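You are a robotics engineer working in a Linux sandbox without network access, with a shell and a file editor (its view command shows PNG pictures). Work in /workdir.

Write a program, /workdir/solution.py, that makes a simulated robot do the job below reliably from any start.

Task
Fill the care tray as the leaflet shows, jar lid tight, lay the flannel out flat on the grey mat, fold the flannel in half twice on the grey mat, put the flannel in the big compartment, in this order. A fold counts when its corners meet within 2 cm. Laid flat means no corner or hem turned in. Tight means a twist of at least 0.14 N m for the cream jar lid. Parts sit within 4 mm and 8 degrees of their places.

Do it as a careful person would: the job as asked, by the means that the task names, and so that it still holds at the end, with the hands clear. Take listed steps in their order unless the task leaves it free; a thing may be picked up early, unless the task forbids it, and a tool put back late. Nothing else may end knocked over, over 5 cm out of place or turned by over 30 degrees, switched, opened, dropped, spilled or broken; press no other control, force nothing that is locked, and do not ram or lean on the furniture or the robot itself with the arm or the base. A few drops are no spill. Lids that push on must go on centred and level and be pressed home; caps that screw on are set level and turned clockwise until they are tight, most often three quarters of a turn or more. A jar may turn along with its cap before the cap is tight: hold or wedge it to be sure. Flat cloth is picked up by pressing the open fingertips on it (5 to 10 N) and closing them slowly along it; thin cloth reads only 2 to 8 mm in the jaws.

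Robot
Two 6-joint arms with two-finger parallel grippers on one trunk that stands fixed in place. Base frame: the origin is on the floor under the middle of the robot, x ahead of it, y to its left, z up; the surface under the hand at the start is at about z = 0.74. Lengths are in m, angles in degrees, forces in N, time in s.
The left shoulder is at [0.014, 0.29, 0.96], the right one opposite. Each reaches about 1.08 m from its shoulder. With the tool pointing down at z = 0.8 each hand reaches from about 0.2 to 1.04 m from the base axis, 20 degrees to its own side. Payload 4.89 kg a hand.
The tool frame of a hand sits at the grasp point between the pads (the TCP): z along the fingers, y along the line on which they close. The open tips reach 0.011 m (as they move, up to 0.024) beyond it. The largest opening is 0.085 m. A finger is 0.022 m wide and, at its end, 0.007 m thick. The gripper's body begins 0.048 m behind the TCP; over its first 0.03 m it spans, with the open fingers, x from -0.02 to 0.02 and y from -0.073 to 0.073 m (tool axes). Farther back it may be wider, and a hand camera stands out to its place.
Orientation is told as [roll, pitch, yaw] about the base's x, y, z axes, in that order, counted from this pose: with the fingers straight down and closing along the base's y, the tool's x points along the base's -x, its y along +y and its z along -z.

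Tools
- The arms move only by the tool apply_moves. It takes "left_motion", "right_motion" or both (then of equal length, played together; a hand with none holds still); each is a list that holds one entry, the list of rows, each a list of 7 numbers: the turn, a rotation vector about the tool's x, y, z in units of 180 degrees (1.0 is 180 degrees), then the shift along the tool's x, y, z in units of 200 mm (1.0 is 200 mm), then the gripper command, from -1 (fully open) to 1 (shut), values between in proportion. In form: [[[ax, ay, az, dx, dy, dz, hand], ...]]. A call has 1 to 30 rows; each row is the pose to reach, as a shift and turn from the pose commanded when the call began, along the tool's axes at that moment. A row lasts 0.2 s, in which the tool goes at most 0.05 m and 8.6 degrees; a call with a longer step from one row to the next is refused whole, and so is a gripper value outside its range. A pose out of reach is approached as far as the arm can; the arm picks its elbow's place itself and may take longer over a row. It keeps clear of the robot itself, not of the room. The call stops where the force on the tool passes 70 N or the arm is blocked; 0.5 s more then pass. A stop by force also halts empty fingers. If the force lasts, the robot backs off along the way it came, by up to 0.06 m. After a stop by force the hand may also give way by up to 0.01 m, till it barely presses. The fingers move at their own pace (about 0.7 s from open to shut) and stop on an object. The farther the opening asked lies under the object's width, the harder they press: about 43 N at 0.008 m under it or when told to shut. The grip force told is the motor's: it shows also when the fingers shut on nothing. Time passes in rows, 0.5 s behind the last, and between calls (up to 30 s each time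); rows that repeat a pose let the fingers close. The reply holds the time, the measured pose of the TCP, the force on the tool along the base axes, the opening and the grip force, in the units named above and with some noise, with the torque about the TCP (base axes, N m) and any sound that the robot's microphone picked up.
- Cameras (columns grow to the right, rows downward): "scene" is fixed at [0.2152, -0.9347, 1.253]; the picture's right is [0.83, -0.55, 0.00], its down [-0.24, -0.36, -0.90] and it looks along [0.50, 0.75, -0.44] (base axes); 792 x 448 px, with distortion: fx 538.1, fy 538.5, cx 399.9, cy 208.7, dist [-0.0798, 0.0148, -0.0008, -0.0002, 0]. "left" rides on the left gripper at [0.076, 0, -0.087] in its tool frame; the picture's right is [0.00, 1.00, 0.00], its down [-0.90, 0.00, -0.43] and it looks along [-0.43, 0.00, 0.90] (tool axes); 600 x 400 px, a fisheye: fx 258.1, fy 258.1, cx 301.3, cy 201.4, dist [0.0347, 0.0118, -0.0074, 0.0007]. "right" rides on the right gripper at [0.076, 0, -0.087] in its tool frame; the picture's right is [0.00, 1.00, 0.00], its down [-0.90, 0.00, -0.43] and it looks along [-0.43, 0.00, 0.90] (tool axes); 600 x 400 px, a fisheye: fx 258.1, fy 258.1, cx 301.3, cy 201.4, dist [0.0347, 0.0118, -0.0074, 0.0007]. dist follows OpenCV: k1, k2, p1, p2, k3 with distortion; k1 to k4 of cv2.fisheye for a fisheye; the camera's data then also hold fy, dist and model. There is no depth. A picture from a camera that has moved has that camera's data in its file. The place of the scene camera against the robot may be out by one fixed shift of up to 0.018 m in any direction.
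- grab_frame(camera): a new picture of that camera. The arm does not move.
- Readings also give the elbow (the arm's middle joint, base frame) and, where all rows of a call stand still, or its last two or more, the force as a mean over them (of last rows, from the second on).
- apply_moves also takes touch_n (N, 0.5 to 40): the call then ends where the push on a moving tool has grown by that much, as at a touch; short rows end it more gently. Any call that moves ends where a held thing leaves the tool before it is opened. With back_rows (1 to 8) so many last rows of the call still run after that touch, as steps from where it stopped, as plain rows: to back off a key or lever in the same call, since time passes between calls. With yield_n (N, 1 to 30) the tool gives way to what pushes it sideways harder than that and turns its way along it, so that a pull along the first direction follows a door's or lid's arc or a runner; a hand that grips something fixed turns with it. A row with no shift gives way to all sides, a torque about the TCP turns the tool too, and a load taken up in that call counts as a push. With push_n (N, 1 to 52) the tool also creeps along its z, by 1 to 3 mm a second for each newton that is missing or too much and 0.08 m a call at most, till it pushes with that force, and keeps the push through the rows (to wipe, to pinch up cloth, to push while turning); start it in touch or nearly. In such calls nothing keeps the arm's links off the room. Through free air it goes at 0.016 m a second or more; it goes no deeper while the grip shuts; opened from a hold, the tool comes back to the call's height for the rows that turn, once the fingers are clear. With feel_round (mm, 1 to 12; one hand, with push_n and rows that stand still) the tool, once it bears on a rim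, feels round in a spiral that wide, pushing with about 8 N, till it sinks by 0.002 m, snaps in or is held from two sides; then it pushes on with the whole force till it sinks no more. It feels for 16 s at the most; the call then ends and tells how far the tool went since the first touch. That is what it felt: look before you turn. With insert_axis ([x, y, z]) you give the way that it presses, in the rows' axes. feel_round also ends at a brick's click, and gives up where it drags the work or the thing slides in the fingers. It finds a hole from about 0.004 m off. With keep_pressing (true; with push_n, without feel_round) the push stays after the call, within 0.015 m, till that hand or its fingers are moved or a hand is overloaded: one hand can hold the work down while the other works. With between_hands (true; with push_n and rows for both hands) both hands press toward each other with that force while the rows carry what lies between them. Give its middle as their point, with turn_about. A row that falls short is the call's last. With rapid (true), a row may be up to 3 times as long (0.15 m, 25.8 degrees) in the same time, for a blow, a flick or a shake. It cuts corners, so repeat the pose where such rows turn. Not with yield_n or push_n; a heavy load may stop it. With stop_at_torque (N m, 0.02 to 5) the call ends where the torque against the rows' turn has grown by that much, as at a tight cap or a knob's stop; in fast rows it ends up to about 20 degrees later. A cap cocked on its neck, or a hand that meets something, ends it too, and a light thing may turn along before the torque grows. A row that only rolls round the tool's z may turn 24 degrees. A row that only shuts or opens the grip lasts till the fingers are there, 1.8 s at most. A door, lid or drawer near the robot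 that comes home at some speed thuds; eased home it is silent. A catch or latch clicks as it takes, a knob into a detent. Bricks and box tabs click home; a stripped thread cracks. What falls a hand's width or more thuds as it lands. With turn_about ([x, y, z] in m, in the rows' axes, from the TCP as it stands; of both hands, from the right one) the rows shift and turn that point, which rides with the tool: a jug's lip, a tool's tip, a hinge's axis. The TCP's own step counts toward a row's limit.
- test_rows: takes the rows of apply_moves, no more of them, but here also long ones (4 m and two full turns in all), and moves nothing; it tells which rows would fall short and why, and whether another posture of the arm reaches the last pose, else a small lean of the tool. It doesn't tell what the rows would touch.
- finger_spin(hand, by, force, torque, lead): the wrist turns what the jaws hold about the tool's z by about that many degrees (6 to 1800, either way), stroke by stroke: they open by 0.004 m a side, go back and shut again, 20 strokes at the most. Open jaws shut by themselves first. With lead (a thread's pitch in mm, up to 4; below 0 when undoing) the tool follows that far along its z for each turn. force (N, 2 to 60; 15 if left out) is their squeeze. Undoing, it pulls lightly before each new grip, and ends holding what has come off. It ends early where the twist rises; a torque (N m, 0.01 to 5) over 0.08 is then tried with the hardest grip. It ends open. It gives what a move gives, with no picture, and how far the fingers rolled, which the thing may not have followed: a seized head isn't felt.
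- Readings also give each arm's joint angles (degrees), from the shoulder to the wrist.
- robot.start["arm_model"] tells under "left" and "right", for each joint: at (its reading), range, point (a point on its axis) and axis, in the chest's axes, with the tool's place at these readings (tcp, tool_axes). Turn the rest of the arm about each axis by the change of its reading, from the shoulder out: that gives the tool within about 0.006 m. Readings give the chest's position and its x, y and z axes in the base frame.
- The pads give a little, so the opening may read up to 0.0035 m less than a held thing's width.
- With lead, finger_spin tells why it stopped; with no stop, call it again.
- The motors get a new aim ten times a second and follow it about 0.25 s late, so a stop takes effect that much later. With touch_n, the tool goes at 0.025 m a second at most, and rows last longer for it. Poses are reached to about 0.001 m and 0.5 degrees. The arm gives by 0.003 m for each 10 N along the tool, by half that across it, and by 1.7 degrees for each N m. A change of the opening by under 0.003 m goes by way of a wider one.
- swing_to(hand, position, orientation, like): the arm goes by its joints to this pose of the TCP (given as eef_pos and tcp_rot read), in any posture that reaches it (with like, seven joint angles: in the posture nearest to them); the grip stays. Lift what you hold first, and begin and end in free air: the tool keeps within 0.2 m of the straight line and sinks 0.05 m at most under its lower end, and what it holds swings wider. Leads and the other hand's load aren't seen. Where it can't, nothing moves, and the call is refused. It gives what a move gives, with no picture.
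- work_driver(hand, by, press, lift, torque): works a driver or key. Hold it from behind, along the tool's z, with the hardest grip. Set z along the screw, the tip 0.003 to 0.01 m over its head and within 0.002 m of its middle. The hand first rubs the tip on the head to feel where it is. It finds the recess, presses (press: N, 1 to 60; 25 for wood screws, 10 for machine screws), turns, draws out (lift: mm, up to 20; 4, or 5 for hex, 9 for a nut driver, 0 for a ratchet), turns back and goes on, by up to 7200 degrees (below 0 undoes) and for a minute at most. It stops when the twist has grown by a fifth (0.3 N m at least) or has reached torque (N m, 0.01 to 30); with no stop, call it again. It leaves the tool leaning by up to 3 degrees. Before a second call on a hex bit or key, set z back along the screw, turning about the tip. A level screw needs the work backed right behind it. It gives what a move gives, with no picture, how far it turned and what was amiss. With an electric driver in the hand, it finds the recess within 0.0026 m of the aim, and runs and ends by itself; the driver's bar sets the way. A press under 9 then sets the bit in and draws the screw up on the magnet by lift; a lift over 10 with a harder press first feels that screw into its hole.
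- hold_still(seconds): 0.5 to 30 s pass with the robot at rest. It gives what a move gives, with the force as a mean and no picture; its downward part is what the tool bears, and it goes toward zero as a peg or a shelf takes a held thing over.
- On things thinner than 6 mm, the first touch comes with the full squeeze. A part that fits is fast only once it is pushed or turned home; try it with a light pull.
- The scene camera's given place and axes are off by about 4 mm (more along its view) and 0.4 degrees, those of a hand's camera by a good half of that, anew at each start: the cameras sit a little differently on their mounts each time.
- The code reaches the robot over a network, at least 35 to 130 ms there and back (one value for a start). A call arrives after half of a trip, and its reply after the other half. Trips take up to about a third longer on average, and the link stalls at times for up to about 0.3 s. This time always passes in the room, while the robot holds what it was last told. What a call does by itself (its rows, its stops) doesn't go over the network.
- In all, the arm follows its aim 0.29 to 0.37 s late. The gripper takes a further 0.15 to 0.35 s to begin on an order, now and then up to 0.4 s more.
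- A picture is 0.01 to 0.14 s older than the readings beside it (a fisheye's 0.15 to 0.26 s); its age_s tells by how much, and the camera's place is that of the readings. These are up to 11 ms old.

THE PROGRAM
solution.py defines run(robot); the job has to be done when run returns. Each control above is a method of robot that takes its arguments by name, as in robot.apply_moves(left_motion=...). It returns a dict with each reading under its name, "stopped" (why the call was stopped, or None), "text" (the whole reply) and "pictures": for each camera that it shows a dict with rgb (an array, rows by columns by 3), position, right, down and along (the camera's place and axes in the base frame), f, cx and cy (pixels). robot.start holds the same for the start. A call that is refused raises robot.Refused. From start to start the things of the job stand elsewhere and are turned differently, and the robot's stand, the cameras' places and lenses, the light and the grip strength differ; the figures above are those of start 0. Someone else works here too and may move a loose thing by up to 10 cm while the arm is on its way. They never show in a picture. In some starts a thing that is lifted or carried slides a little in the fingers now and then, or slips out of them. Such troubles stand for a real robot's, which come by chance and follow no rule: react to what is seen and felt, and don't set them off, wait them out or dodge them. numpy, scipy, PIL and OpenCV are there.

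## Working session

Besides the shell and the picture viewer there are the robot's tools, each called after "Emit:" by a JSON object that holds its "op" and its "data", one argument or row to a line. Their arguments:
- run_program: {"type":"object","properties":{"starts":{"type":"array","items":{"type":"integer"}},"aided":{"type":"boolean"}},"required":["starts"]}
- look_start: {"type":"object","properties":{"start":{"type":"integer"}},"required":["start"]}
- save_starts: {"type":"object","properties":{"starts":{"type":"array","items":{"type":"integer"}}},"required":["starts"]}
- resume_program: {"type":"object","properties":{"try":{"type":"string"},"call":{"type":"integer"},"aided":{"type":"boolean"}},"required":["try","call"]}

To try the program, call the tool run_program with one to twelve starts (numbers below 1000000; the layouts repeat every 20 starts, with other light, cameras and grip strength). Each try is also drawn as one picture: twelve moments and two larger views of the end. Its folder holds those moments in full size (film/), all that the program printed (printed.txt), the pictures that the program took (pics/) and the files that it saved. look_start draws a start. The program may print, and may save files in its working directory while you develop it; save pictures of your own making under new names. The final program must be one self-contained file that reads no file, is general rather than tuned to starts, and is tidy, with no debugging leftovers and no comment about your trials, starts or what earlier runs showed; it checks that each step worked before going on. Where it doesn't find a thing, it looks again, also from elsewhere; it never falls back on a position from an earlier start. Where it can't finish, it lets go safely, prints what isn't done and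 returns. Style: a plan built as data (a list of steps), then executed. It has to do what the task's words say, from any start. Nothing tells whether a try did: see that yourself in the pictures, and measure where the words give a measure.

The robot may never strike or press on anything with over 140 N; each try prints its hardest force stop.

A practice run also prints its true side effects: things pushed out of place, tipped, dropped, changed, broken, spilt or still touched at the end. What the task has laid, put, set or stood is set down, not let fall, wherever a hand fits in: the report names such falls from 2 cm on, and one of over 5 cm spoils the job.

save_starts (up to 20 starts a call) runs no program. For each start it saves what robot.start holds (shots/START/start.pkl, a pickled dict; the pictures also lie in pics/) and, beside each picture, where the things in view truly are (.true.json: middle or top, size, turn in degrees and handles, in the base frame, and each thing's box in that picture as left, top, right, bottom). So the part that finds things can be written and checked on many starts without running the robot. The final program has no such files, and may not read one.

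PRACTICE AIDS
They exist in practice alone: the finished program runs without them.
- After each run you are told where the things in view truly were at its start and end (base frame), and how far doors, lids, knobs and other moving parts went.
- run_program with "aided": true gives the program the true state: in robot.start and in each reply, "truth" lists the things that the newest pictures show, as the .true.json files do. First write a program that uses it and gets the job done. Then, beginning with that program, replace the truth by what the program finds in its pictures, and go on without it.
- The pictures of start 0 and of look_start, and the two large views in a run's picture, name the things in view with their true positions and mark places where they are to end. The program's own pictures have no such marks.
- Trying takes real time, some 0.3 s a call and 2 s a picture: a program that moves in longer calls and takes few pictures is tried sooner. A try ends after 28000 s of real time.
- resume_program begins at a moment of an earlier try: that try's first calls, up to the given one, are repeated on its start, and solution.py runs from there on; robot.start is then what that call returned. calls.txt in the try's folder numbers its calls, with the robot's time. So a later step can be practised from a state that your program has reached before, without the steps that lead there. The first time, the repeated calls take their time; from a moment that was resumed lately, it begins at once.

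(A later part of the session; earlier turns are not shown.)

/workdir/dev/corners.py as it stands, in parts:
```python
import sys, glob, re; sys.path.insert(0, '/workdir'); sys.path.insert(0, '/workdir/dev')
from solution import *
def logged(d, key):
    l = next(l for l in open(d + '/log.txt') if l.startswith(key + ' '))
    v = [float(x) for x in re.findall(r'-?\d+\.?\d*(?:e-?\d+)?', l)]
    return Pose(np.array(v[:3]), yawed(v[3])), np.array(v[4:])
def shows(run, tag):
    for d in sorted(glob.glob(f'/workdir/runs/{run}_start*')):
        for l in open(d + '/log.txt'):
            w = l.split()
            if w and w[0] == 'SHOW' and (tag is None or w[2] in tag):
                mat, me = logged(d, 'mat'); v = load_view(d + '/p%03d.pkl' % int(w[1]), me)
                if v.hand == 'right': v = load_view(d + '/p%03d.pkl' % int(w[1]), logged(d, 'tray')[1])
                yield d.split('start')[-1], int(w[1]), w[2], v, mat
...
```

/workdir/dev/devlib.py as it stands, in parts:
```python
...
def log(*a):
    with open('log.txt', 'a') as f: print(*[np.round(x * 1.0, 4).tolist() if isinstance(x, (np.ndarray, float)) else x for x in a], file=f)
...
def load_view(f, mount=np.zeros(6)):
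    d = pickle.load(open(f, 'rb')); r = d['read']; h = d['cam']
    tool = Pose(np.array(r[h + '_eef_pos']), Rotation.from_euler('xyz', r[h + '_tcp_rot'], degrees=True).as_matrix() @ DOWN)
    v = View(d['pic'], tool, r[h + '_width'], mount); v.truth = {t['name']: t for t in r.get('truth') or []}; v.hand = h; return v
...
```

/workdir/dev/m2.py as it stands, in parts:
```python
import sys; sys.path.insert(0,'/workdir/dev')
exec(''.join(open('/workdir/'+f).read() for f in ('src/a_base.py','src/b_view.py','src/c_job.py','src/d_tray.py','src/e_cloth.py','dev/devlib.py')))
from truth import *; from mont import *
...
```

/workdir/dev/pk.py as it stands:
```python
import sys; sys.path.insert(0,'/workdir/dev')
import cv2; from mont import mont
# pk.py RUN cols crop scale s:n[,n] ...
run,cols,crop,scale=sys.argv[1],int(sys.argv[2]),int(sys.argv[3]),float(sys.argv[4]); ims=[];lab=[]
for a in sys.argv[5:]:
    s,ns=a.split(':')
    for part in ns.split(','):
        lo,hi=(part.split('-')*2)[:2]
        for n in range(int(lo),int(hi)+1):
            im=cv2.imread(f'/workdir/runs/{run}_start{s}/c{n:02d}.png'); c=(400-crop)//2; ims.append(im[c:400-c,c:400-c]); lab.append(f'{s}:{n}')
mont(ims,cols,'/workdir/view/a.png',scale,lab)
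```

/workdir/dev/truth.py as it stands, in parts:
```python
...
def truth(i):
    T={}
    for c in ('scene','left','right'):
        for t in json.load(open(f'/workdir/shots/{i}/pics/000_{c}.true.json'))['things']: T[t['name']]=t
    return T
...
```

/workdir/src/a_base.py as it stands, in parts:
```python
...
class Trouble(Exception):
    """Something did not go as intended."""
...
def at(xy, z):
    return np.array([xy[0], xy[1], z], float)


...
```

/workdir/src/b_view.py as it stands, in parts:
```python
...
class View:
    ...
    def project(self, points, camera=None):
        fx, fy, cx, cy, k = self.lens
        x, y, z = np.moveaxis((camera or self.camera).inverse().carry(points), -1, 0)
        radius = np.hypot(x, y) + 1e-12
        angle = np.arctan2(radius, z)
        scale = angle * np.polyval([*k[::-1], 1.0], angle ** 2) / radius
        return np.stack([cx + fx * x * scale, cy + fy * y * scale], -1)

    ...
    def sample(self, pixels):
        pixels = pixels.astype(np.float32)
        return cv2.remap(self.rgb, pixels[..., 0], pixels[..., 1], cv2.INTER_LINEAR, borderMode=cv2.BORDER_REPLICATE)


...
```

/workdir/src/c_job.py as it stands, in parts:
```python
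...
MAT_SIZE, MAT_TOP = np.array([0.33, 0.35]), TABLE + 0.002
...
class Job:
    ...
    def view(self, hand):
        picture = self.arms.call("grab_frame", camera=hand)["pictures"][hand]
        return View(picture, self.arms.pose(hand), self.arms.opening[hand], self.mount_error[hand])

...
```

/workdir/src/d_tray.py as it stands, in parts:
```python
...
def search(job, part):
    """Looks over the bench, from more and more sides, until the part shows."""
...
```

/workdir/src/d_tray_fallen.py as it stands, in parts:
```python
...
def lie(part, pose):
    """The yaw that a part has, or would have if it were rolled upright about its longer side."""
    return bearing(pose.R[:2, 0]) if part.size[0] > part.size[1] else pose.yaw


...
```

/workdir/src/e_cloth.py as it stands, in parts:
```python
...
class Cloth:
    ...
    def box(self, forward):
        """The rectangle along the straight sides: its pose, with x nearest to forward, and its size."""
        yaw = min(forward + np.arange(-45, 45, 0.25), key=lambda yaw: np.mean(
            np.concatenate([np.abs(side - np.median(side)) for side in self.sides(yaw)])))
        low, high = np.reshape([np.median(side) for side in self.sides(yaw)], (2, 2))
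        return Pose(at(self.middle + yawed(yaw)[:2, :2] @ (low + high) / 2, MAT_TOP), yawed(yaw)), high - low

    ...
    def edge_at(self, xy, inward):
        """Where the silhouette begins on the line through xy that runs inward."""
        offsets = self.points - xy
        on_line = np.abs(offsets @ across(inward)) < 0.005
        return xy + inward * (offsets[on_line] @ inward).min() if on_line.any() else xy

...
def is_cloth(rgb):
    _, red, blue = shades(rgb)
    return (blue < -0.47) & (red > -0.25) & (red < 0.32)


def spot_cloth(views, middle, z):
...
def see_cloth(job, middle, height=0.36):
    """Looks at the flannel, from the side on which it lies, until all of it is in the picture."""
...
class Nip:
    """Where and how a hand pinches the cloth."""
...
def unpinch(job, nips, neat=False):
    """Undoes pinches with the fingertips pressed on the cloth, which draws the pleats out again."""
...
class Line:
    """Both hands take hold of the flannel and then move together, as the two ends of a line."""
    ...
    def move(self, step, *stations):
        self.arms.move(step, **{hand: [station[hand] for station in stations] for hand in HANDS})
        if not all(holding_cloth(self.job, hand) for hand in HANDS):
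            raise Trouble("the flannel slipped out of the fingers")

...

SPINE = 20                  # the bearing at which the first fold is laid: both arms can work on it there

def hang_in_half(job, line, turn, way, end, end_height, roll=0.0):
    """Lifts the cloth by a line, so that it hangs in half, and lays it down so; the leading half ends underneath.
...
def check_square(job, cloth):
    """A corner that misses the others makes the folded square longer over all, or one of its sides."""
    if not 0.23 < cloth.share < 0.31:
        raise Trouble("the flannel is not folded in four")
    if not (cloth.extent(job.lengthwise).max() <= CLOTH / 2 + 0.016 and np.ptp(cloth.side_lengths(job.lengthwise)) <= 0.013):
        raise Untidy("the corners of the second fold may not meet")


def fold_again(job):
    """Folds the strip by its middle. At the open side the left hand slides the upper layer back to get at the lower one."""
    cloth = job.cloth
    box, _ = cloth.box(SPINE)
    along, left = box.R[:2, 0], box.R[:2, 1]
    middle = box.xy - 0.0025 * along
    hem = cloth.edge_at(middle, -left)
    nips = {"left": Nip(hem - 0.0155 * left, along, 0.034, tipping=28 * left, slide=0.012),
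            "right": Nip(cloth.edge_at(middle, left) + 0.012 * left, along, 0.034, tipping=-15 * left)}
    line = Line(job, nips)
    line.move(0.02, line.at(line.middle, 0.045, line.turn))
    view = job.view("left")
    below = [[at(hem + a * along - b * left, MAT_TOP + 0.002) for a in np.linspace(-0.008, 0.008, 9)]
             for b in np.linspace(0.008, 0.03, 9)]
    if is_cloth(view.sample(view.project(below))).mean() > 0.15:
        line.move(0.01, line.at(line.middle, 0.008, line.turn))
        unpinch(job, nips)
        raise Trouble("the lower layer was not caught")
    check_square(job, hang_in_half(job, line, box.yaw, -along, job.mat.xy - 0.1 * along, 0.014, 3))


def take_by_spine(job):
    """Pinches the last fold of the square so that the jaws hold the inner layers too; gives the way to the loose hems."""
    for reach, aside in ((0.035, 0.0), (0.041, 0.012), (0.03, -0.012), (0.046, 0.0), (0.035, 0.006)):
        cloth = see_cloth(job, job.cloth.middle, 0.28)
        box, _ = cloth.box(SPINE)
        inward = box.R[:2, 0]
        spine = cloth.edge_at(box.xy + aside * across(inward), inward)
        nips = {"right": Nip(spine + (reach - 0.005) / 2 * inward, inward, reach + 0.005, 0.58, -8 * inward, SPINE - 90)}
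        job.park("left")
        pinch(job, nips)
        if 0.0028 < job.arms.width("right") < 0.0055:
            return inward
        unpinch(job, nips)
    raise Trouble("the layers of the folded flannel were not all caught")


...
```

```bash
cd /workdir; cat > dev/an12.py <<'E'
import sys, glob, re, numpy as np
def FL(l): return np.array(eval(l[l.index('[['):l.index(']]')+2]))
for r in sys.argv[1:]:
  for d in sorted(glob.glob(f'/workdir/runs/{r}_start*')):
    flat=f1=None; lastloc=None; prev=None; order=None; txt=''
    def row(q):
        q=q[order]; q=q-np.r_[np.median(q[:,:2],0),q[:,2].min()]; g=np.linalg.norm(q[:,None]-q[None],axis=-1).max()
        return 'gap %2d al '%g+' '.join('%3d'%x for x in q[:,0])+' lat '+' '.join('%3d'%x for x in q[:,1])+' z '+' '.join('%2d'%x for x in q[:,2])
    for l in open(d+'/log.txt'):
        if l.startswith('LOC'): lastloc=FL(l)
        if txt and l.startswith('#') and 'apply' in l:
            m=re.search(r' r \[.*?w([\d.]+)',l)
            if m and 0.0005<float(m[1])<0.012: txt+=(' P' if 'push_n' in l else ' ')+'%.1f'%(float(m[1])*1e3)
        if txt and ' pic ' in l and 'FL [[' in l:
            C=FL(l[l.index('FL [['):]); g=np.linalg.norm(C[:,None]-C[None],axis=-1).max()*1e3
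            if 'P' in txt: txt+=' (%d)'%g
        if l.startswith('SHOW') and 'FL [[' in l:
            tag=l.split()[2]; C=FL(l[l.index('FL [['):])
            if tag=='fold1': f1=C; flat=prev
            elif tag=='fold2' and f1 is not None:
                a=np.array([np.cos(np.radians(20)),np.sin(np.radians(20))]); o=np.argsort(f1[:,:2]@a); near,far=o[:2],o[2:]
                top=lambda p:sorted(p,key=lambda k:flat[k,0])
                TL,BL=top(near); TT,BT=top(far); order=[TL,BL,BT,TT]; txt=d[14:].replace('_start',':').ljust(8)+row(lastloc)+' |'; f1=None
            elif tag=='stowed' and txt: print(txt,'\n'+' '*8+row(lastloc)); txt=''
            elif txt and tag[0] in 'DNR':
                if 'P' in txt: print(txt,'FAIL')
                txt=''
            prev=C
    if 'P' in txt: print(txt,'END')
E
python3 dev/an12.py 052 053 054 056
```

```text
052:102 gap 32 al  -5  -1  26   1 lat   0   3 -11   0 z  0  9  2  9 | P3.6 2.7 2.7 (31) 
        gap 30 al  -4   4  20  -8 lat   0   0 -10   1 z  0  8  6 10
052:105 gap 29 al  -4  17  -2   2 lat  -7 -11  11   7 z  0  0  0 11 | P3.8 3.5 3.5 (23) 
        gap 23 al   5  12  -5  -7 lat  -8  -7   8   7 z  0  7  1 11
052:114 gap 46 al -33   2  11  -2 lat   9   1  -1 -10 z  0  0  3  9 | P3.8 3.8 3.8 (25) 
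        gap 24 al -14   5  10  -5 lat   2   5  -2  -5 z  0  0  5 16
052:117 gap 14 al  -8   2   4  -2 lat   3  -3  -1   1 z  0  0  7 12 | P8.0 8.0 8.0 (156) (156) 
        gap 156 al -46  50  42 -42 lat  36 -87 -13  13 z  4  0  0 10
052:81  gap 14 al -12   0   1   0 lat   2   0   0  -2 z  0  2  4  7 | P4.4 3.5 3.5 (10) 
        gap 10 al  -4   2   1  -1 lat  -1   1  -1   1 z  0  5  6 10
052:83  gap 12 al  -8   0   2   0 lat   2   1  -1  -2 z  0  5  6  8 | P6.7 3.4 3.4 (23) 
        gap 22 al  -6   6  10  -8 lat   2  -2  -7   3 z  0 11 12 11
052:84  gap 17 al  -9   0   3   0 lat   4   0   0  -4 z  0  0  5 13 | P3.6 3.6 3.6 (22) 
        gap 23 al  -4   1   8  -1 lat   7   4  -4  -7 z  0  1  6 18
052:87  gap 31 al -12   0   0   0 lat  16   4  -4 -10 z  0 13  4 10 | P3.2 3.2 3.2 (26) 
        gap 26 al   0   0   1 -10 lat  11   5 -14  -5 z  0 14  5  7
052:99  gap 13 al  -9   1   2  -1 lat   5  -1   1  -5 z  0  0  1  5 | P3.2 3.2 3.2 (17) 
        gap 17 al  -2   2   4  -8 lat   4   0   0 -10 z  0  4  5  7
053:80  gap 15 al  -9   1   3  -1 lat   5  -6   0   0 z  0  0  2  5 | P4.0 3.5 3.5 (9) 
        gap  9 al  -3   1   2  -1 lat   1  -5   0   0 z  0  0  4  7
053:82  gap 15 al  -7   1   2  -1 lat   4  -2   2  -4 z  0  1  4 12 | P3.3 3.3 3.3 (26) 
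        gap 26 al   0   0   1  -3 lat   4  -1   1 -20 z  0  2  6 10
053:85  gap 19 al  -5  -2   7   2 lat   5 -13   3  -3 z  0  0  5  9 | P2.5 2.5 2.5 2.5 (340) (340) P2.9 2.5 2.8 2.8 END
053:86  gap 18 al  -4  -5  10   4 lat   2 -11   0   0 z  0  2  5  8 | P4.5 4.1 4.1 (18) 
        gap 19 al   4  -7   7  -4 lat   0 -12   0   0 z  0  3  9  9
053:89  gap 12 al  -8   0   1   0 lat   2  -4   1  -1 z  0  0  5  9 | P4.7 4.2 4.2 (14) 
        gap 14 al  -3   3   5  -9 lat   0  -3   0   0 z  0  0  6  7
053:96  gap 13 al  -6   3   6  -3 lat  -2  -3   3   2 z  0  0  5 11 | P4.0 3.5 3.5 (18) 
        gap 18 al  -3   3   5 -12 lat   0  -1   0   1 z  0  0  5 11
053:98  gap 20 al  -9   2   0   0 lat   3   2  -6  -2 z  0  1 13 18 | P5.4 5.0 5.0 (28) 
        gap 28 al  -3   0   2   0 lat   4   9 -14  -4 z  0  2 18 25
054:104 gap 29 al -25   0   4   0 lat   0   0   3  -4 z  0  1  5  8 | P3.3 3.3 3.3 (15) 
        gap 16 al   9   1  -1  -1 lat  -3   3  10  -5 z  3  0  5  6
054:106 gap 13 al  -8   0   4   0 lat  -6   4   0   0 z  0  0  1  6 | P8.0 (16) (16) (144) (144) (189) (189) P3.9 3.6 4.0 3.7 (283) (283) P7.1 5.9 5.9 5.9 END
054:107 gap 29 al  -2  22  -1   1 lat   0 -11   8   0 z  0  2  0  4 | P3.1 3.1 3.1 3.1 (355) (355) P2.6 2.6 2.6 2.6 (364) 11.2 11.2 11.2 (370) (375) (375) P1.7 1.7 1.7 (270) (270) P2.5 2.1 (234) 2.1 (233) (233) END
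054:109 gap 19 al  -2  -3  11   2 lat   2 -14  -1   1 z  0  1  5 12 | P4.6 4.0 4.0 (19) 
        gap 20 al   0   0   9  -7 lat   2 -14  -2   2 z  0  4  8 13
054:111 gap 17 al  -7   5   5  -5 lat  -2 -10   2   2 z  0  3  3  8 | P7.6 (17) (17) (227) (227) P5.1 P2.7 2.5 2.5 2.5 END
054:113 gap 15 al  -2   9   0   0 lat   1  -3   9  -1 z  0  4  4  6 | P8.4 (16) END
054:115 gap 17 al  -9   2   4  -2 lat   0  -1   4   0 z  0  1  2 16 | P6.4 (20) (20) END
054:116 gap 24 al  -6   6   7  -7 lat   3   1  -2  -1 z  0  4  4 24 | P8.0 (24) END
056:132 gap 14 al -11   2   3  -2 lat   0  -6   1   0 z  1  0  1  4 | P4.6 3.5 3.5 (16) 
        gap 16 al -12   3   3  -3 lat   0  -3   0   3 z  1  0  1  5
056:133 gap 26 al  -2 -11  11   2 lat  -3  -4   9   3 z  0  9  4 12 | P8.3 (26) P7.3 (27) P6.9 (27) P7.3 (24) P7.6 (26) (26) (26) FAIL
056:136 gap 18 al  -1  12  -3   1 lat   6   4  -4 -10 z  0  7  8  8 | P8.3 (21) P6.6 (26) P6.4 (27) P5.9 (29) P6.6 (30) (30) (30) END
056:137 gap 13 al  -8   1   3  -1 lat   1  -1  -4   2 z  0  0  1  4 | P3.4 2.9 2.9 (25) 
        gap 26 al  -5   5   9 -11 lat   0   0 -14   0 z  0  0  1  5
056:140 gap 16 al  -9   1   3  -1 lat   2  -3  -2   2 z  0  1 10 10 | P4.2 3.6 3.6 (18) 
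        gap 18 al  -2   2   3  -9 lat  -2   2  -6   5 z  0  3 12  8
056:143 gap 15 al -10   0   2   0 lat   3  -3  -1   1 z  0  0  2 11 | P6.5 (20) P8.8 (34) P7.4 (36) P3.9 3.7 3.7 (31) (31) (31) (31) (31) END
```

```bash
cd /workdir; python3 dev/story2.py 056 138 141 134 137 | cut -c1-400; for s in 138 141; do grep SHOW runs/056_start$s/log.txt | awk '{printf "%d:%s%s ", NR-1, $3,$4}'; echo; done; python3 dev/pk.py 056 5 300 0.98 138:6,12,16,21 141:7,12,16,22 134:6,10 137:7 135:6 139:13 142:12 143:6
```

```text
134 
   t282 .25D16 .34R .35R .82N i1.02 i1.02 1.02N i1.03 i1.03 i1.04 1.04R+ .88N i1.03 i1.03 [14:FLAT] [15:fold1 4 6] [16:fold2 27] U 
   t785 .29D40 .36R .55Rxshort
137 
   t291 .35D16 .45R+ .75N+ i.99 i.99 i.99 i.99 1.00R+ .84N i1.02 i1.02 i1.03 i1.03 [13:FLAT] [14:fold1 3 4] [15:fold2 13] w3.4 [16:stowed 25] U 
   t800 .25D40 .39R .88N
138 
   t202 .27D16 .34R .35R .56N i1.00 i1.00 1.00R+ .87N+ i1.03 i1.03 i1.05 i1.05 1.05R .94N i1.04 i1.04 i1.05 1.04R+ .87N i1.04 i1.04 i1.05 1.05R+
141 
   t145 .26D16 .44R .43R .53R .83N i1.02 i1.02 1.03R+ .88N .98N i1.00 i1.00 .94R .88N i1.02 i1.02 1.03R+ .88N i1.00 i1.00 i.99 i.99 i1.00 i1.00 .94N i1.00 i1.00
0:D16s0.27 1:Rs0.34 2:Rs0.35 3:Ns0.56 4:irons1.00 5:irons1.00 6:Rs1.00 7:Ns0.87 8:irons1.03 9:irons1.03 10:irons1.05 11:irons1.05 12:Rs1.05 13:Ns0.94 14:irons1.04 15:irons1.04 16:irons1.05 17:Rs1.04 18:Ns0.87 19:irons1.04 20:irons1.04 21:irons1.05 22:Rs1.05 
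0:D16s0.26 1:Rs0.44 2:Rs0.43 3:Rs0.53 4:Ns0.83 5:irons1.02 6:irons1.02 7:Rs1.03 8:Ns0.88 9:Ns0.98 10:irons1.00 11:irons1.00 12:Rs0.94 13:Ns0.88 14:irons1.02 15:irons1.02 16:Rs1.03 17:Ns0.88 18:irons1.00 19:irons1.00 20:irons0.99 21:irons0.99 22:irons1.00 23:irons1.00 24:Ns0.94 25:irons1.00 26:irons1.00 
```

View /workdir/view/a.png

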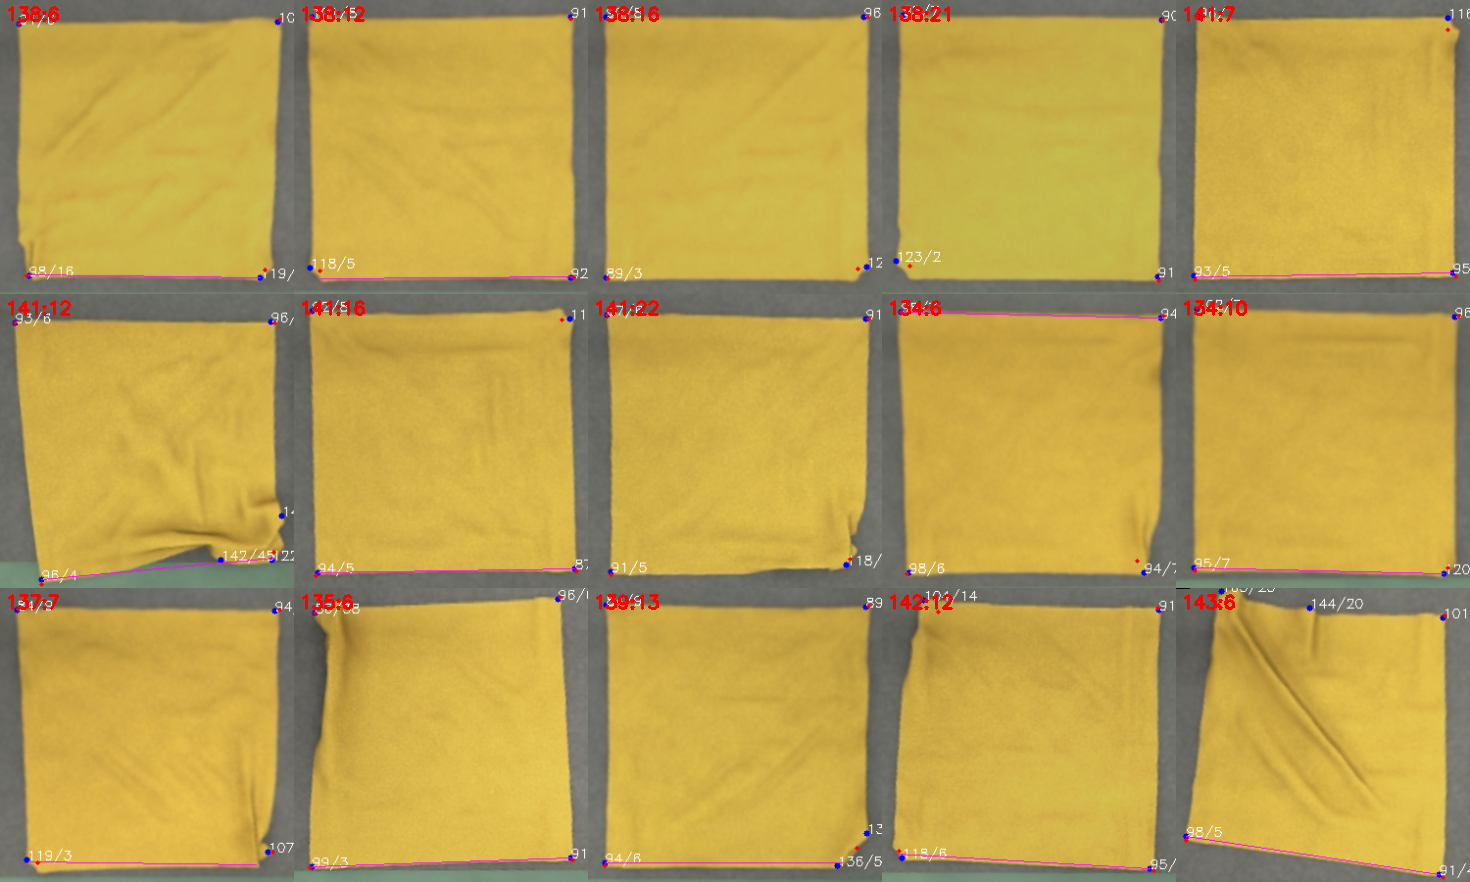

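```bash
cd /workdir
cat > dev/an13.py <<'E'
import sys, os; sys.path.insert(0,'/workdir/dev')
from corners import *
def FL(l): return np.array(eval(l[l.index('[['):l.index(']]')+2]))
def ends(view, hem, along, left):
    steps = np.arange(0.07, 0.16, 0.001)
    grid = [[[at(hem + sign * a * along - b * left, MAT_TOP + 0.003) for a in steps] for b in np.linspace(0.008, 0.028, 6)] for sign in (-1, 1)]
    return 0.07+0.001*np.median(is_cloth(view.sample(view.project(grid))).sum(-1), -1)
rows=[]; tiles=[]
for r in sys.argv[1:]:
  for d in sorted(glob.glob(f'/workdir/runs/{r}_start*')):
    v1=None
    for l in open(d+'/log.txt'):
        w=l.split()
        if not w: continue
        if w[0]=='LOC': loc=FL(l)
        if w[0]=='SHOW' and w[2]=='fold1': v1=load_view(d+'/p%03d.pkl'%int(w[1]),logged(d,'mat')[1]); v2=None; nip=False
        elif v1 is not None and 'push_n' in l: nip=True
        elif v1 is not None and nip and v2 is None and w[1]=='pic': v2=load_view(d+'/p%03d.pkl'%int(w[0][1:]),logged(d,'mat')[1])
        elif w[0]=='SHOW' and w[2]=='fold2' and v1 is not None and v2 is not None:
            c=spot_cloth([v1],np.array(v1.truth['flannel']['centre'][:2]),MAT_TOP+0.003); box,_=c.box(20); along,left=box.R[:2,0],box.R[:2,1]; hem=c.edge_at(box.xy,-left)
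            e1,e2=ends(v1,hem,along,left),ends(v2,hem,along,left); m=(e1-e2)*1e3
            g=np.linalg.norm(loc[:,None]-loc[None],axis=-1).max()
            rows.append((m[0]-m[1],'%s gap %d before %s after %s moved %s asym %.0f  sum %.0f after-asym %.0f'%(d[14:].replace('_start',':').ljust(8),g,np.round(e1*1e3),np.round(e2*1e3),np.round(m),m[0]-m[1],m.sum(),(e2[1]-e2[0])*1e3),cv2.resize(np.clip(v2.rgb,0,255).astype(np.uint8)[...,::-1],(360,240)))); v1=None
rows.sort(key=lambda r:r[0])
for _,t,_ in rows: print(t)
t=[r[2] for r in rows[:4]+rows[18:22]+rows[-4:]]
cv2.imwrite('/workdir/view/a.png',np.vstack([np.hstack(t[k:k+4]) for k in (0,4,8)]))
E
python3 dev/an13.py 052 053 054 056
```

```text
Traceback (most recent call last):
  File "/workdir/dev/an13.py", line 21, in <module>
    e1,e2=ends(v1,hem,along,left),ends(v2,hem,along,left); m=(e1-e2)*1e3
          ~~~~^^^^^^^^^^^^^^^^^^^
  File "/workdir/dev/an13.py", line 7, in ends
    return 0.07+0.001*np.median(is_cloth(view.sample(view.project(grid))).sum(-1), -1)
                                         ~~~~~~~~~~~^^^^^^^^^^^^^^^^^^^^
  File "/workdir/solution.py", line 282, in sample
    return cv2.remap(self.rgb, pixels[..., 0], pixels[..., 1], cv2.INTER_LINEAR, borderMode=cv2.BORDER_REPLICATE)
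           ~~~~~~~~~^^^^^^^^^^^^^^^^^^^^^^^^^^^^^^^^^^^^^^^^^^^^^^^^^^^^^^^^^^^^^^^^^^^^^^^^^^^^^^^^^^^^^^^^^^^^^
cv2.error: OpenCV(4.12.0) /io/opencv/modules/imgproc/src/imgwarp.cpp:1821: error: (-215:Assertion failed) ((map1.type() == CV_32FC2 || map1.type() == CV_16SC2) && map2.empty()) || (map1.type() == CV_32FC1 && map2.type() == CV_32FC1) in function 'remap'
```

View /workdir/view/a.png

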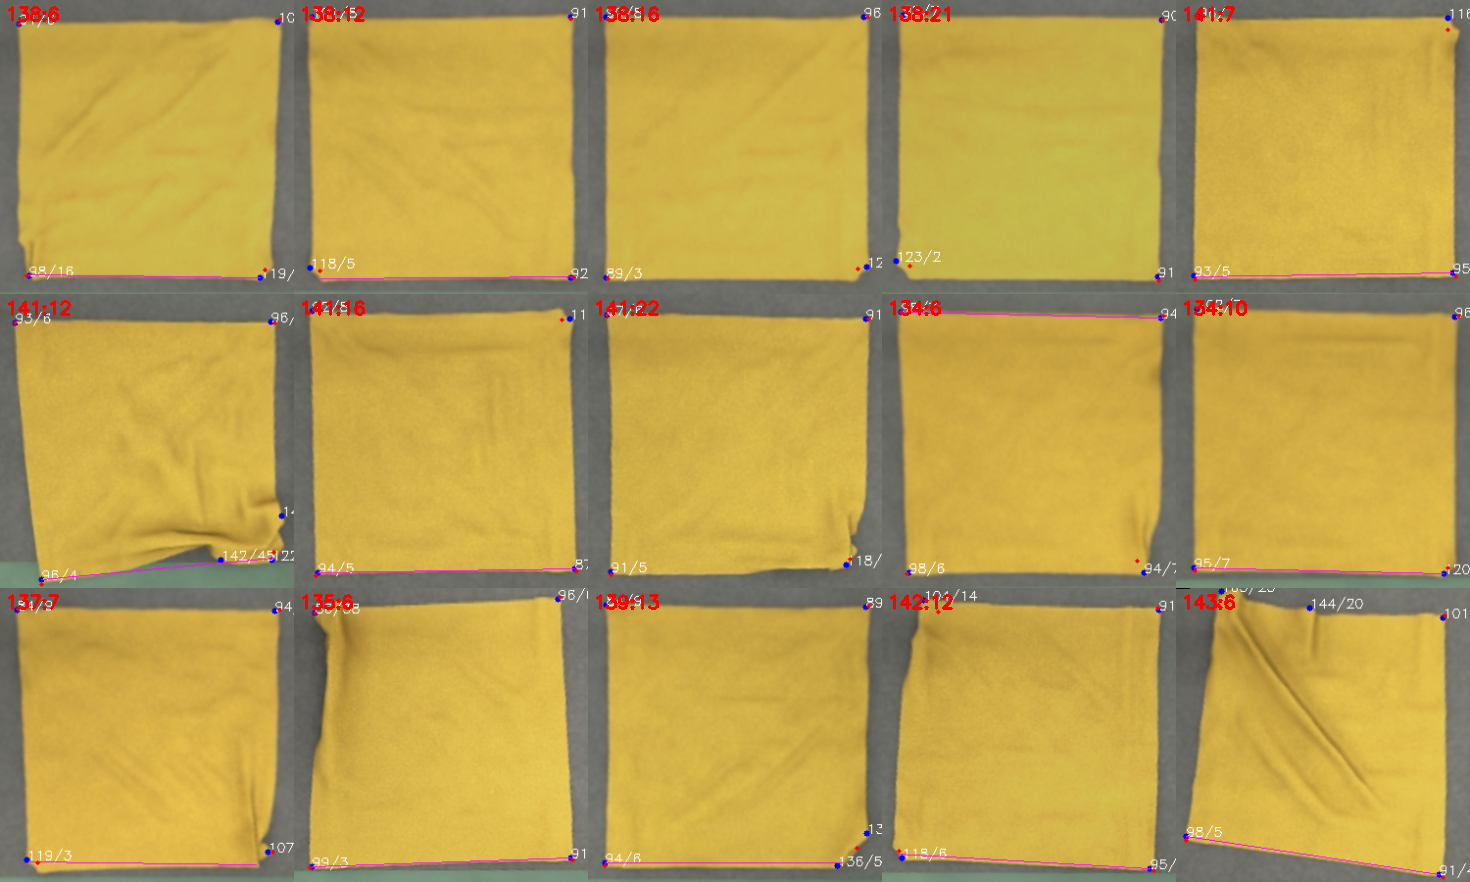

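```bash
cd /workdir; python3 - <<'E'
s=open('dev/an13.py').read()
s=s.replace("is_cloth(view.sample(view.project(grid))).sum(-1), -1)","np.array([is_cloth(view.sample(view.project(g))).sum(-1) for g in grid]), -1)")
open('dev/an13.py','w').write(s)
E
python3 dev/an13.py 052 053 054 056 && echo OK
```

```text
052:108  gap 117 before [136. 134.] after [128. 102.] moved [ 9. 32.] asym -23  sum 41 after-asym -26
056:136  gap 18 before [136. 134.] after [126. 104.] moved [11. 30.] asym -19  sum 41 after-asym -21
056:135  gap 28 before [138. 134.] after [128. 106.] moved [11. 28.] asym -18  sum 39 after-asym -22
056:134  gap 27 before [136. 133.] after [122. 102.] moved [14. 31.] asym -17  sum 45 after-asym -20
054:100  gap 28 before [137. 134.] after [126. 109.] moved [11. 25.] asym -15  sum 36 after-asym -18
054:104  gap 24 before [137. 133.] after [124. 106.] moved [13. 27.] asym -14  sum 40 after-asym -18
054:107  gap 29 before [138. 135.] after [125. 110.] moved [13. 25.] asym -12  sum 39 after-asym -15
052:105  gap 29 before [140. 135.] after [128. 110.] moved [13. 25.] asym -12  sum 38 after-asym -18
056:136  gap 37 before [137. 134.] after [124. 109.] moved [14. 25.] asym -12  sum 39 after-asym -15
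056:142  gap 25 before [136. 135.] after [122. 112.] moved [14. 23.] asym -9  sum 37 after-asym -10
053:88   gap 16 before [138. 133.] after [123. 110.] moved [15. 23.] asym -9  sum 38 after-asym -13
052:87   gap 31 before [138. 134.] after [123. 113.] moved [15. 21.] asym -7  sum 36 after-asym -10
052:84   gap 17 before [136. 134.] after [121. 112.] moved [16. 22.] asym -6  sum 37 after-asym -9
054:113  gap 15 before [136. 132.] after [119. 110.] moved [17. 22.] asym -5  sum 39 after-asym -9
053:86   gap 18 before [135. 133.] after [120. 112.] moved [16. 21.] asym -5  sum 36 after-asym -7
053:92   gap 21 before [136. 134.] after [120. 116.] moved [16. 19.] asym -3  sum 34 after-asym -5
053:89   gap 12 before [136. 134.] after [121. 116.] moved [16. 18.] asym -2  sum 34 after-asym -5
054:104  gap 29 before [135. 134.] after [121. 118.] moved [14. 16.] asym -2  sum 30 after-asym -3
054:111  gap 17 before [136. 134.] after [118. 114.] moved [19. 20.] asym -2  sum 39 after-asym -4
052:117  gap 14 before [136. 135.] after [120. 118.] moved [16. 18.] asym -1  sum 34 after-asym -2
053:80   gap 15 before [136. 134.] after [118. 115.] moved [19. 19.] asym -0  sum 38 after-asym -3
053:85   gap 19 before [136. 134.] after [118. 115.] moved [19. 19.] asym -0  sum 38 after-asym -3
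052:83   gap 12 before [136. 132.] after [119. 116.] moved [18. 17.] asym 0  sum 34 after-asym -3
056:132  gap 14 before [137. 134.] after [117. 114.] moved [20. 20.] asym 0  sum 40 after-asym -3
056:137  gap 13 before [137. 135.] after [119. 118.] moved [18. 18.] asym 1  sum 36 after-asym -2
053:98   gap 20 before [137. 134.] after [117. 116.] moved [20. 19.] asym 1  sum 39 after-asym -2
053:82   gap 15 before [136. 135.] after [115. 116.] moved [21. 20.] asym 2  sum 41 after-asym 1
053:96   gap 13 before [136. 134.] after [115. 114.] moved [22. 20.] asym 2  sum 42 after-asym -1
054:115  gap 17 before [136. 134.] after [117. 116.] moved [19. 17.] asym 2  sum 36 after-asym -1
056:133  gap 26 before [138. 134.] after [114. 112.] moved [24. 21.] asym 2  sum 45 after-asym -2
052:81   gap 14 before [139. 136.] after [120. 119.] moved [19. 16.] asym 3  sum 36 after-asym -1
052:99   gap 13 before [135. 134.] after [115. 116.] moved [20. 18.] asym 3  sum 38 after-asym 2
056:143  gap 15 before [137. 135.] after [120. 121.] moved [18. 14.] asym 3  sum 32 after-asym 1
054:106  gap 13 before [138. 134.] after [115. 114.] moved [23. 20.] asym 4  sum 43 after-asym -1
052:114  gap 46 before [127. 128.] after [111. 116.] moved [16. 12.] asym 4  sum 29 after-asym 5
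056:140  gap 16 before [138. 135.] after [118. 119.] moved [20. 16.] asym 4  sum 36 after-asym 1
054:109  gap 19 before [137. 134.] after [117. 119.] moved [20. 16.] asym 5  sum 36 after-asym 2
054:116  gap 24 before [137. 133.] after [116. 118.] moved [21. 16.] asym 6  sum 36 after-asym 2
056:139  gap 28 before [138. 134.] after [119. 126.] moved [20.  9.] asym 10  sum 29 after-asym 6
052:102  gap 32 before [136. 134.] after [109. 120.] moved [27. 13.] asym 13  sum 40 after-asym 11
OK
```

```bash
cd /workdir; cp src/e_cloth.py dev/e_cloth_056.py; python3 - <<'E'
s=open('src/e_cloth.py').read()
a=s.index('def fold_again(job):'); b=s.index('def take_by_spine(job):')
s=s[:a]+'''def cloth_shares(view, hem, box, lengths, depths):
    """For a patch that far along the strip's open side and that far in from it: how much of each line shows cloth."""
    points = [[at(hem + a * box.R[:2, 0] - b * box.R[:2, 1], MAT_TOP + 0.003) for a in lengths] for b in depths]
    return np.median(is_cloth(view.sample(view.project(points))).mean(1))


def strip_ends(view, hem, box):
    """How far from that place the near and the far end of the strip lie."""
    lengths, depths = np.arange(0.07, 0.16, 0.001), np.linspace(0.008, 0.028, 6)
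    return np.array([0.07 + 0.09 * cloth_shares(view, hem, box, sign * lengths, depths) for sign in (-1, 1)])


def fold_again(job):
    """Folds the strip by its middle. At the open side the left hand slides the upper layer back to get at the lower one.

    After a short lift the ends must have slid in alike, or the layers hang from different places.
    """
    aim = -0.002
    for attempt in range(3):
        cloth = see_cloth(job, job.cloth.middle, 0.28) if attempt else job.cloth
        box, _ = cloth.box(SPINE)
        along, left = box.R[:2, 0], box.R[:2, 1]
        hem = cloth.edge_at(box.xy, -left)
        ends = strip_ends(cloth.chart.views[-1], hem, box)
        shift = (np.diff(ends)[0] / 2 + aim) * along
        nips = {"left": Nip(hem + shift - 0.0155 * left, along, FOLD_OPENING, tipping=28 * left, slide=0.012),
                "right": Nip(cloth.edge_at(box.xy - 0.002 * along, left) + 0.012 * left, along, FOLD_OPENING, tipping=-15 * left)}
        line = Line(job, nips)
        line.move(0.02, line.at(line.middle, 0.045, line.turn))
        view = job.view("left")
        left_behind = cloth_shares(view, hem, box, np.linspace(-0.008, 0.008, 9), np.linspace(0.008, 0.03, 9)) > 0.15
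        uneven = np.diff(strip_ends(view, hem, box) - ends)[0]
        log('UNEVEN', attempt, left_behind, uneven, ends, aim, FOLD_OPENING)
        if not left_behind and abs(uneven) < 0.008:
            return check_square(job, hang_in_half(job, line, box.yaw, -along, job.mat.xy - 0.1 * along, 0.014, 3))
        line.move(0.01, line.at(line.middle, 0.008, line.turn))
        unpinch(job, nips)
        aim = aim if left_behind else 0.004 * np.sign(uneven)
    raise Trouble("the two layers were not caught alike")


'''+s[b:]
s=s.replace('SPINE = 20  ','FOLD_OPENING = 0.026\nSPINE = 20  ')
open('src/e_cloth.py','w').write(s)
E
sed -n 1,110p src/b_view.py
```

```text
# ---------------------------------------------------------------- pictures

TABLE_COLOUR = np.array([112.0, 138.0, 116.0], np.float32)


def balanced(rgb):
    """A picture's colours as they would be in plain light, judged by the green table top."""
    rgb = rgb.astype(np.float32)
    r, g, b = np.moveaxis(rgb, -1, 0)
    green = (g > 1.1 * r) & (g > 1.04 * b) & (g > 60)
    return rgb * (TABLE_COLOUR / np.median(rgb[green], axis=0)) if green.sum() > 500 else rgb


class View:
    """A picture of a hand's fisheye camera, with the place from which it was taken."""

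    def __init__(self, picture, tool, opening, mount_error=np.zeros(6)):
        self.rgb = balanced(picture["rgb"])
        self.lens = picture["f"], picture["fy"], picture["cx"], picture["cy"], np.array(picture["dist"])
        axes = Rotation.from_matrix(np.column_stack([picture[k] for k in ("right", "down", "along")]))
        self.told = Pose(np.array(picture["position"], float), axes.as_matrix())
        self.camera = self.told.nudged(mount_error)
        self.tool, self.opening = tool, opening

    def project(self, points, camera=None):
        fx, fy, cx, cy, k = self.lens
        x, y, z = np.moveaxis((camera or self.camera).inverse().carry(points), -1, 0)
        radius = np.hypot(x, y) + 1e-12
        angle = np.arctan2(radius, z)
        scale = angle * np.polyval([*k[::-1], 1.0], angle ** 2) / radius
        return np.stack([cx + fx * x * scale, cy + fy * y * scale], -1)

    def shows(self, points):
        """Which points lie inside the picture and are not hidden by the gripper."""
        u, v = np.moveaxis(self.project(points), -1, 0)
        height, width = self.rgb.shape[:2]
        seen = (u > 2) & (u < width - 3) & (v > 2) & (v < height - 3)
        seen &= np.hypot(u - width / 2, v - height / 2) < 0.49 * width
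        eye = self.tool.inverse().carry(self.camera.p)
        ray = self.tool.inverse().carry(points) - eye
        for x in (0.014, 0.007, 0.0, -0.007, -0.014):
            share = (x - eye[0]) / np.minimum(ray[..., 0], -1e-6)
            y, z = np.abs(eye[1] + share * ray[..., 1]), eye[2] + share * ray[..., 2]
            tips = 0.028 - 0.012 * (self.opening / OPEN) ** 2
            finger = (y > self.opening / 2 - 0.003) & (y < self.opening / 2 + 0.014 + 1.2 * (tips - z)) & (z < tips)
            seen &= ~((share < 1) & (finger | (z < -0.028)))
        return seen

    def sample(self, pixels):
        pixels = pixels.astype(np.float32)
        return cv2.remap(self.rgb, pixels[..., 0], pixels[..., 1], cv2.INTER_LINEAR, borderMode=cv2.BORDER_REPLICATE)


class Chart:
    """A level plane as one or more views show it; rows run along x and columns along y."""

    def __init__(self, views, low, high, z, cell):
        self.low, self.z, self.cell = np.array(low, float), z, cell
        x, y = (np.arange(a, b, cell) for a, b in zip(low, high))
        points = np.stack(np.broadcast_arrays(x[:, None], y[None, :], z), -1)
        self.xy = points[..., :2]
        self.rgb = np.zeros(points.shape, np.float32)
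        nearest = np.full(points.shape[:2], np.inf)
        for view in views:
            distance = np.where(view.shows(points), np.linalg.norm(self.xy - view.camera.xy, axis=-1), np.inf)
            better = distance < nearest
            self.rgb[better] = view.sample(view.project(points))[better]
            nearest = np.minimum(nearest, distance)
        self.seen = np.isfinite(nearest)

    def place(self, contour):
        """OpenCV's (column, row) points as (x, y)."""
        return self.low + np.asarray(contour, float).reshape(-1, 2)[:, ::-1] * self.cell

    def behind(self, view, points):
        """The cells that the hull of these points hides from a view's camera."""
        eye = view.camera.p
        flat = eye[:2] + (points[:, :2] - eye[:2]) * (self.z - eye[2]) / (points[:, 2:] - eye[2])
        hull = cv2.convexHull(np.int32(16 * (flat - self.low)[:, ::-1] / self.cell))
        return cv2.fillConvexPoly(np.zeros(self.seen.shape, np.uint8), hull, 1, shift=4) > 0


def shades(rgb):
    """Brightness against the table's, and the logarithms of red and of blue against green."""
    r, g, b = np.moveaxis(rgb + 6.0, -1, 0)
    return (r + g + b) / (TABLE_COLOUR.sum() + 18), np.log(r / g), np.log(b / g)


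def is_table(rgb):
    light, red, blue = shades(rgb)
    return (red < -0.13) & (blue < -0.07) & (light > 0.4)


def stencil(boxes, yaw, cell, discs):
    """A turned correlation kernel; a box is (x, y, half x, half y, weight), and later ones cover earlier ones."""
    radius = int(max(np.hypot(abs(x) + a, abs(y) + b) for x, y, a, b, _ in boxes) / cell) + 1
    grid = np.moveaxis(np.mgrid[-radius:radius + 1, -radius:radius + 1], 0, -1) * cell @ yawed(yaw)[:2, :2]
    kernel = np.zeros(grid.shape[:2], np.float32)
    for x, y, a, b, weight in boxes:
        kernel[np.linalg.norm((grid - (x, y)) / (a, b), 2 if discs else np.inf, axis=-1) <= 1] = weight
    return kernel / kernel.clip(0).sum()


def best_match(chart, layers, yaws, discs=False):
    """Where and how turned the (mask, boxes) layers fit best: score, place, yaw."""
    best = (-np.inf, None, None)
    for yaw in yaws:
        score = sum(cv2.filter2D((mask * chart.seen).astype(np.float32), -1, stencil(boxes, yaw, chart.cell, discs),
                                 borderType=cv2.BORDER_CONSTANT) for mask, boxes in layers)
        peak = np.unravel_index(score.argmax(), score.shape)
```

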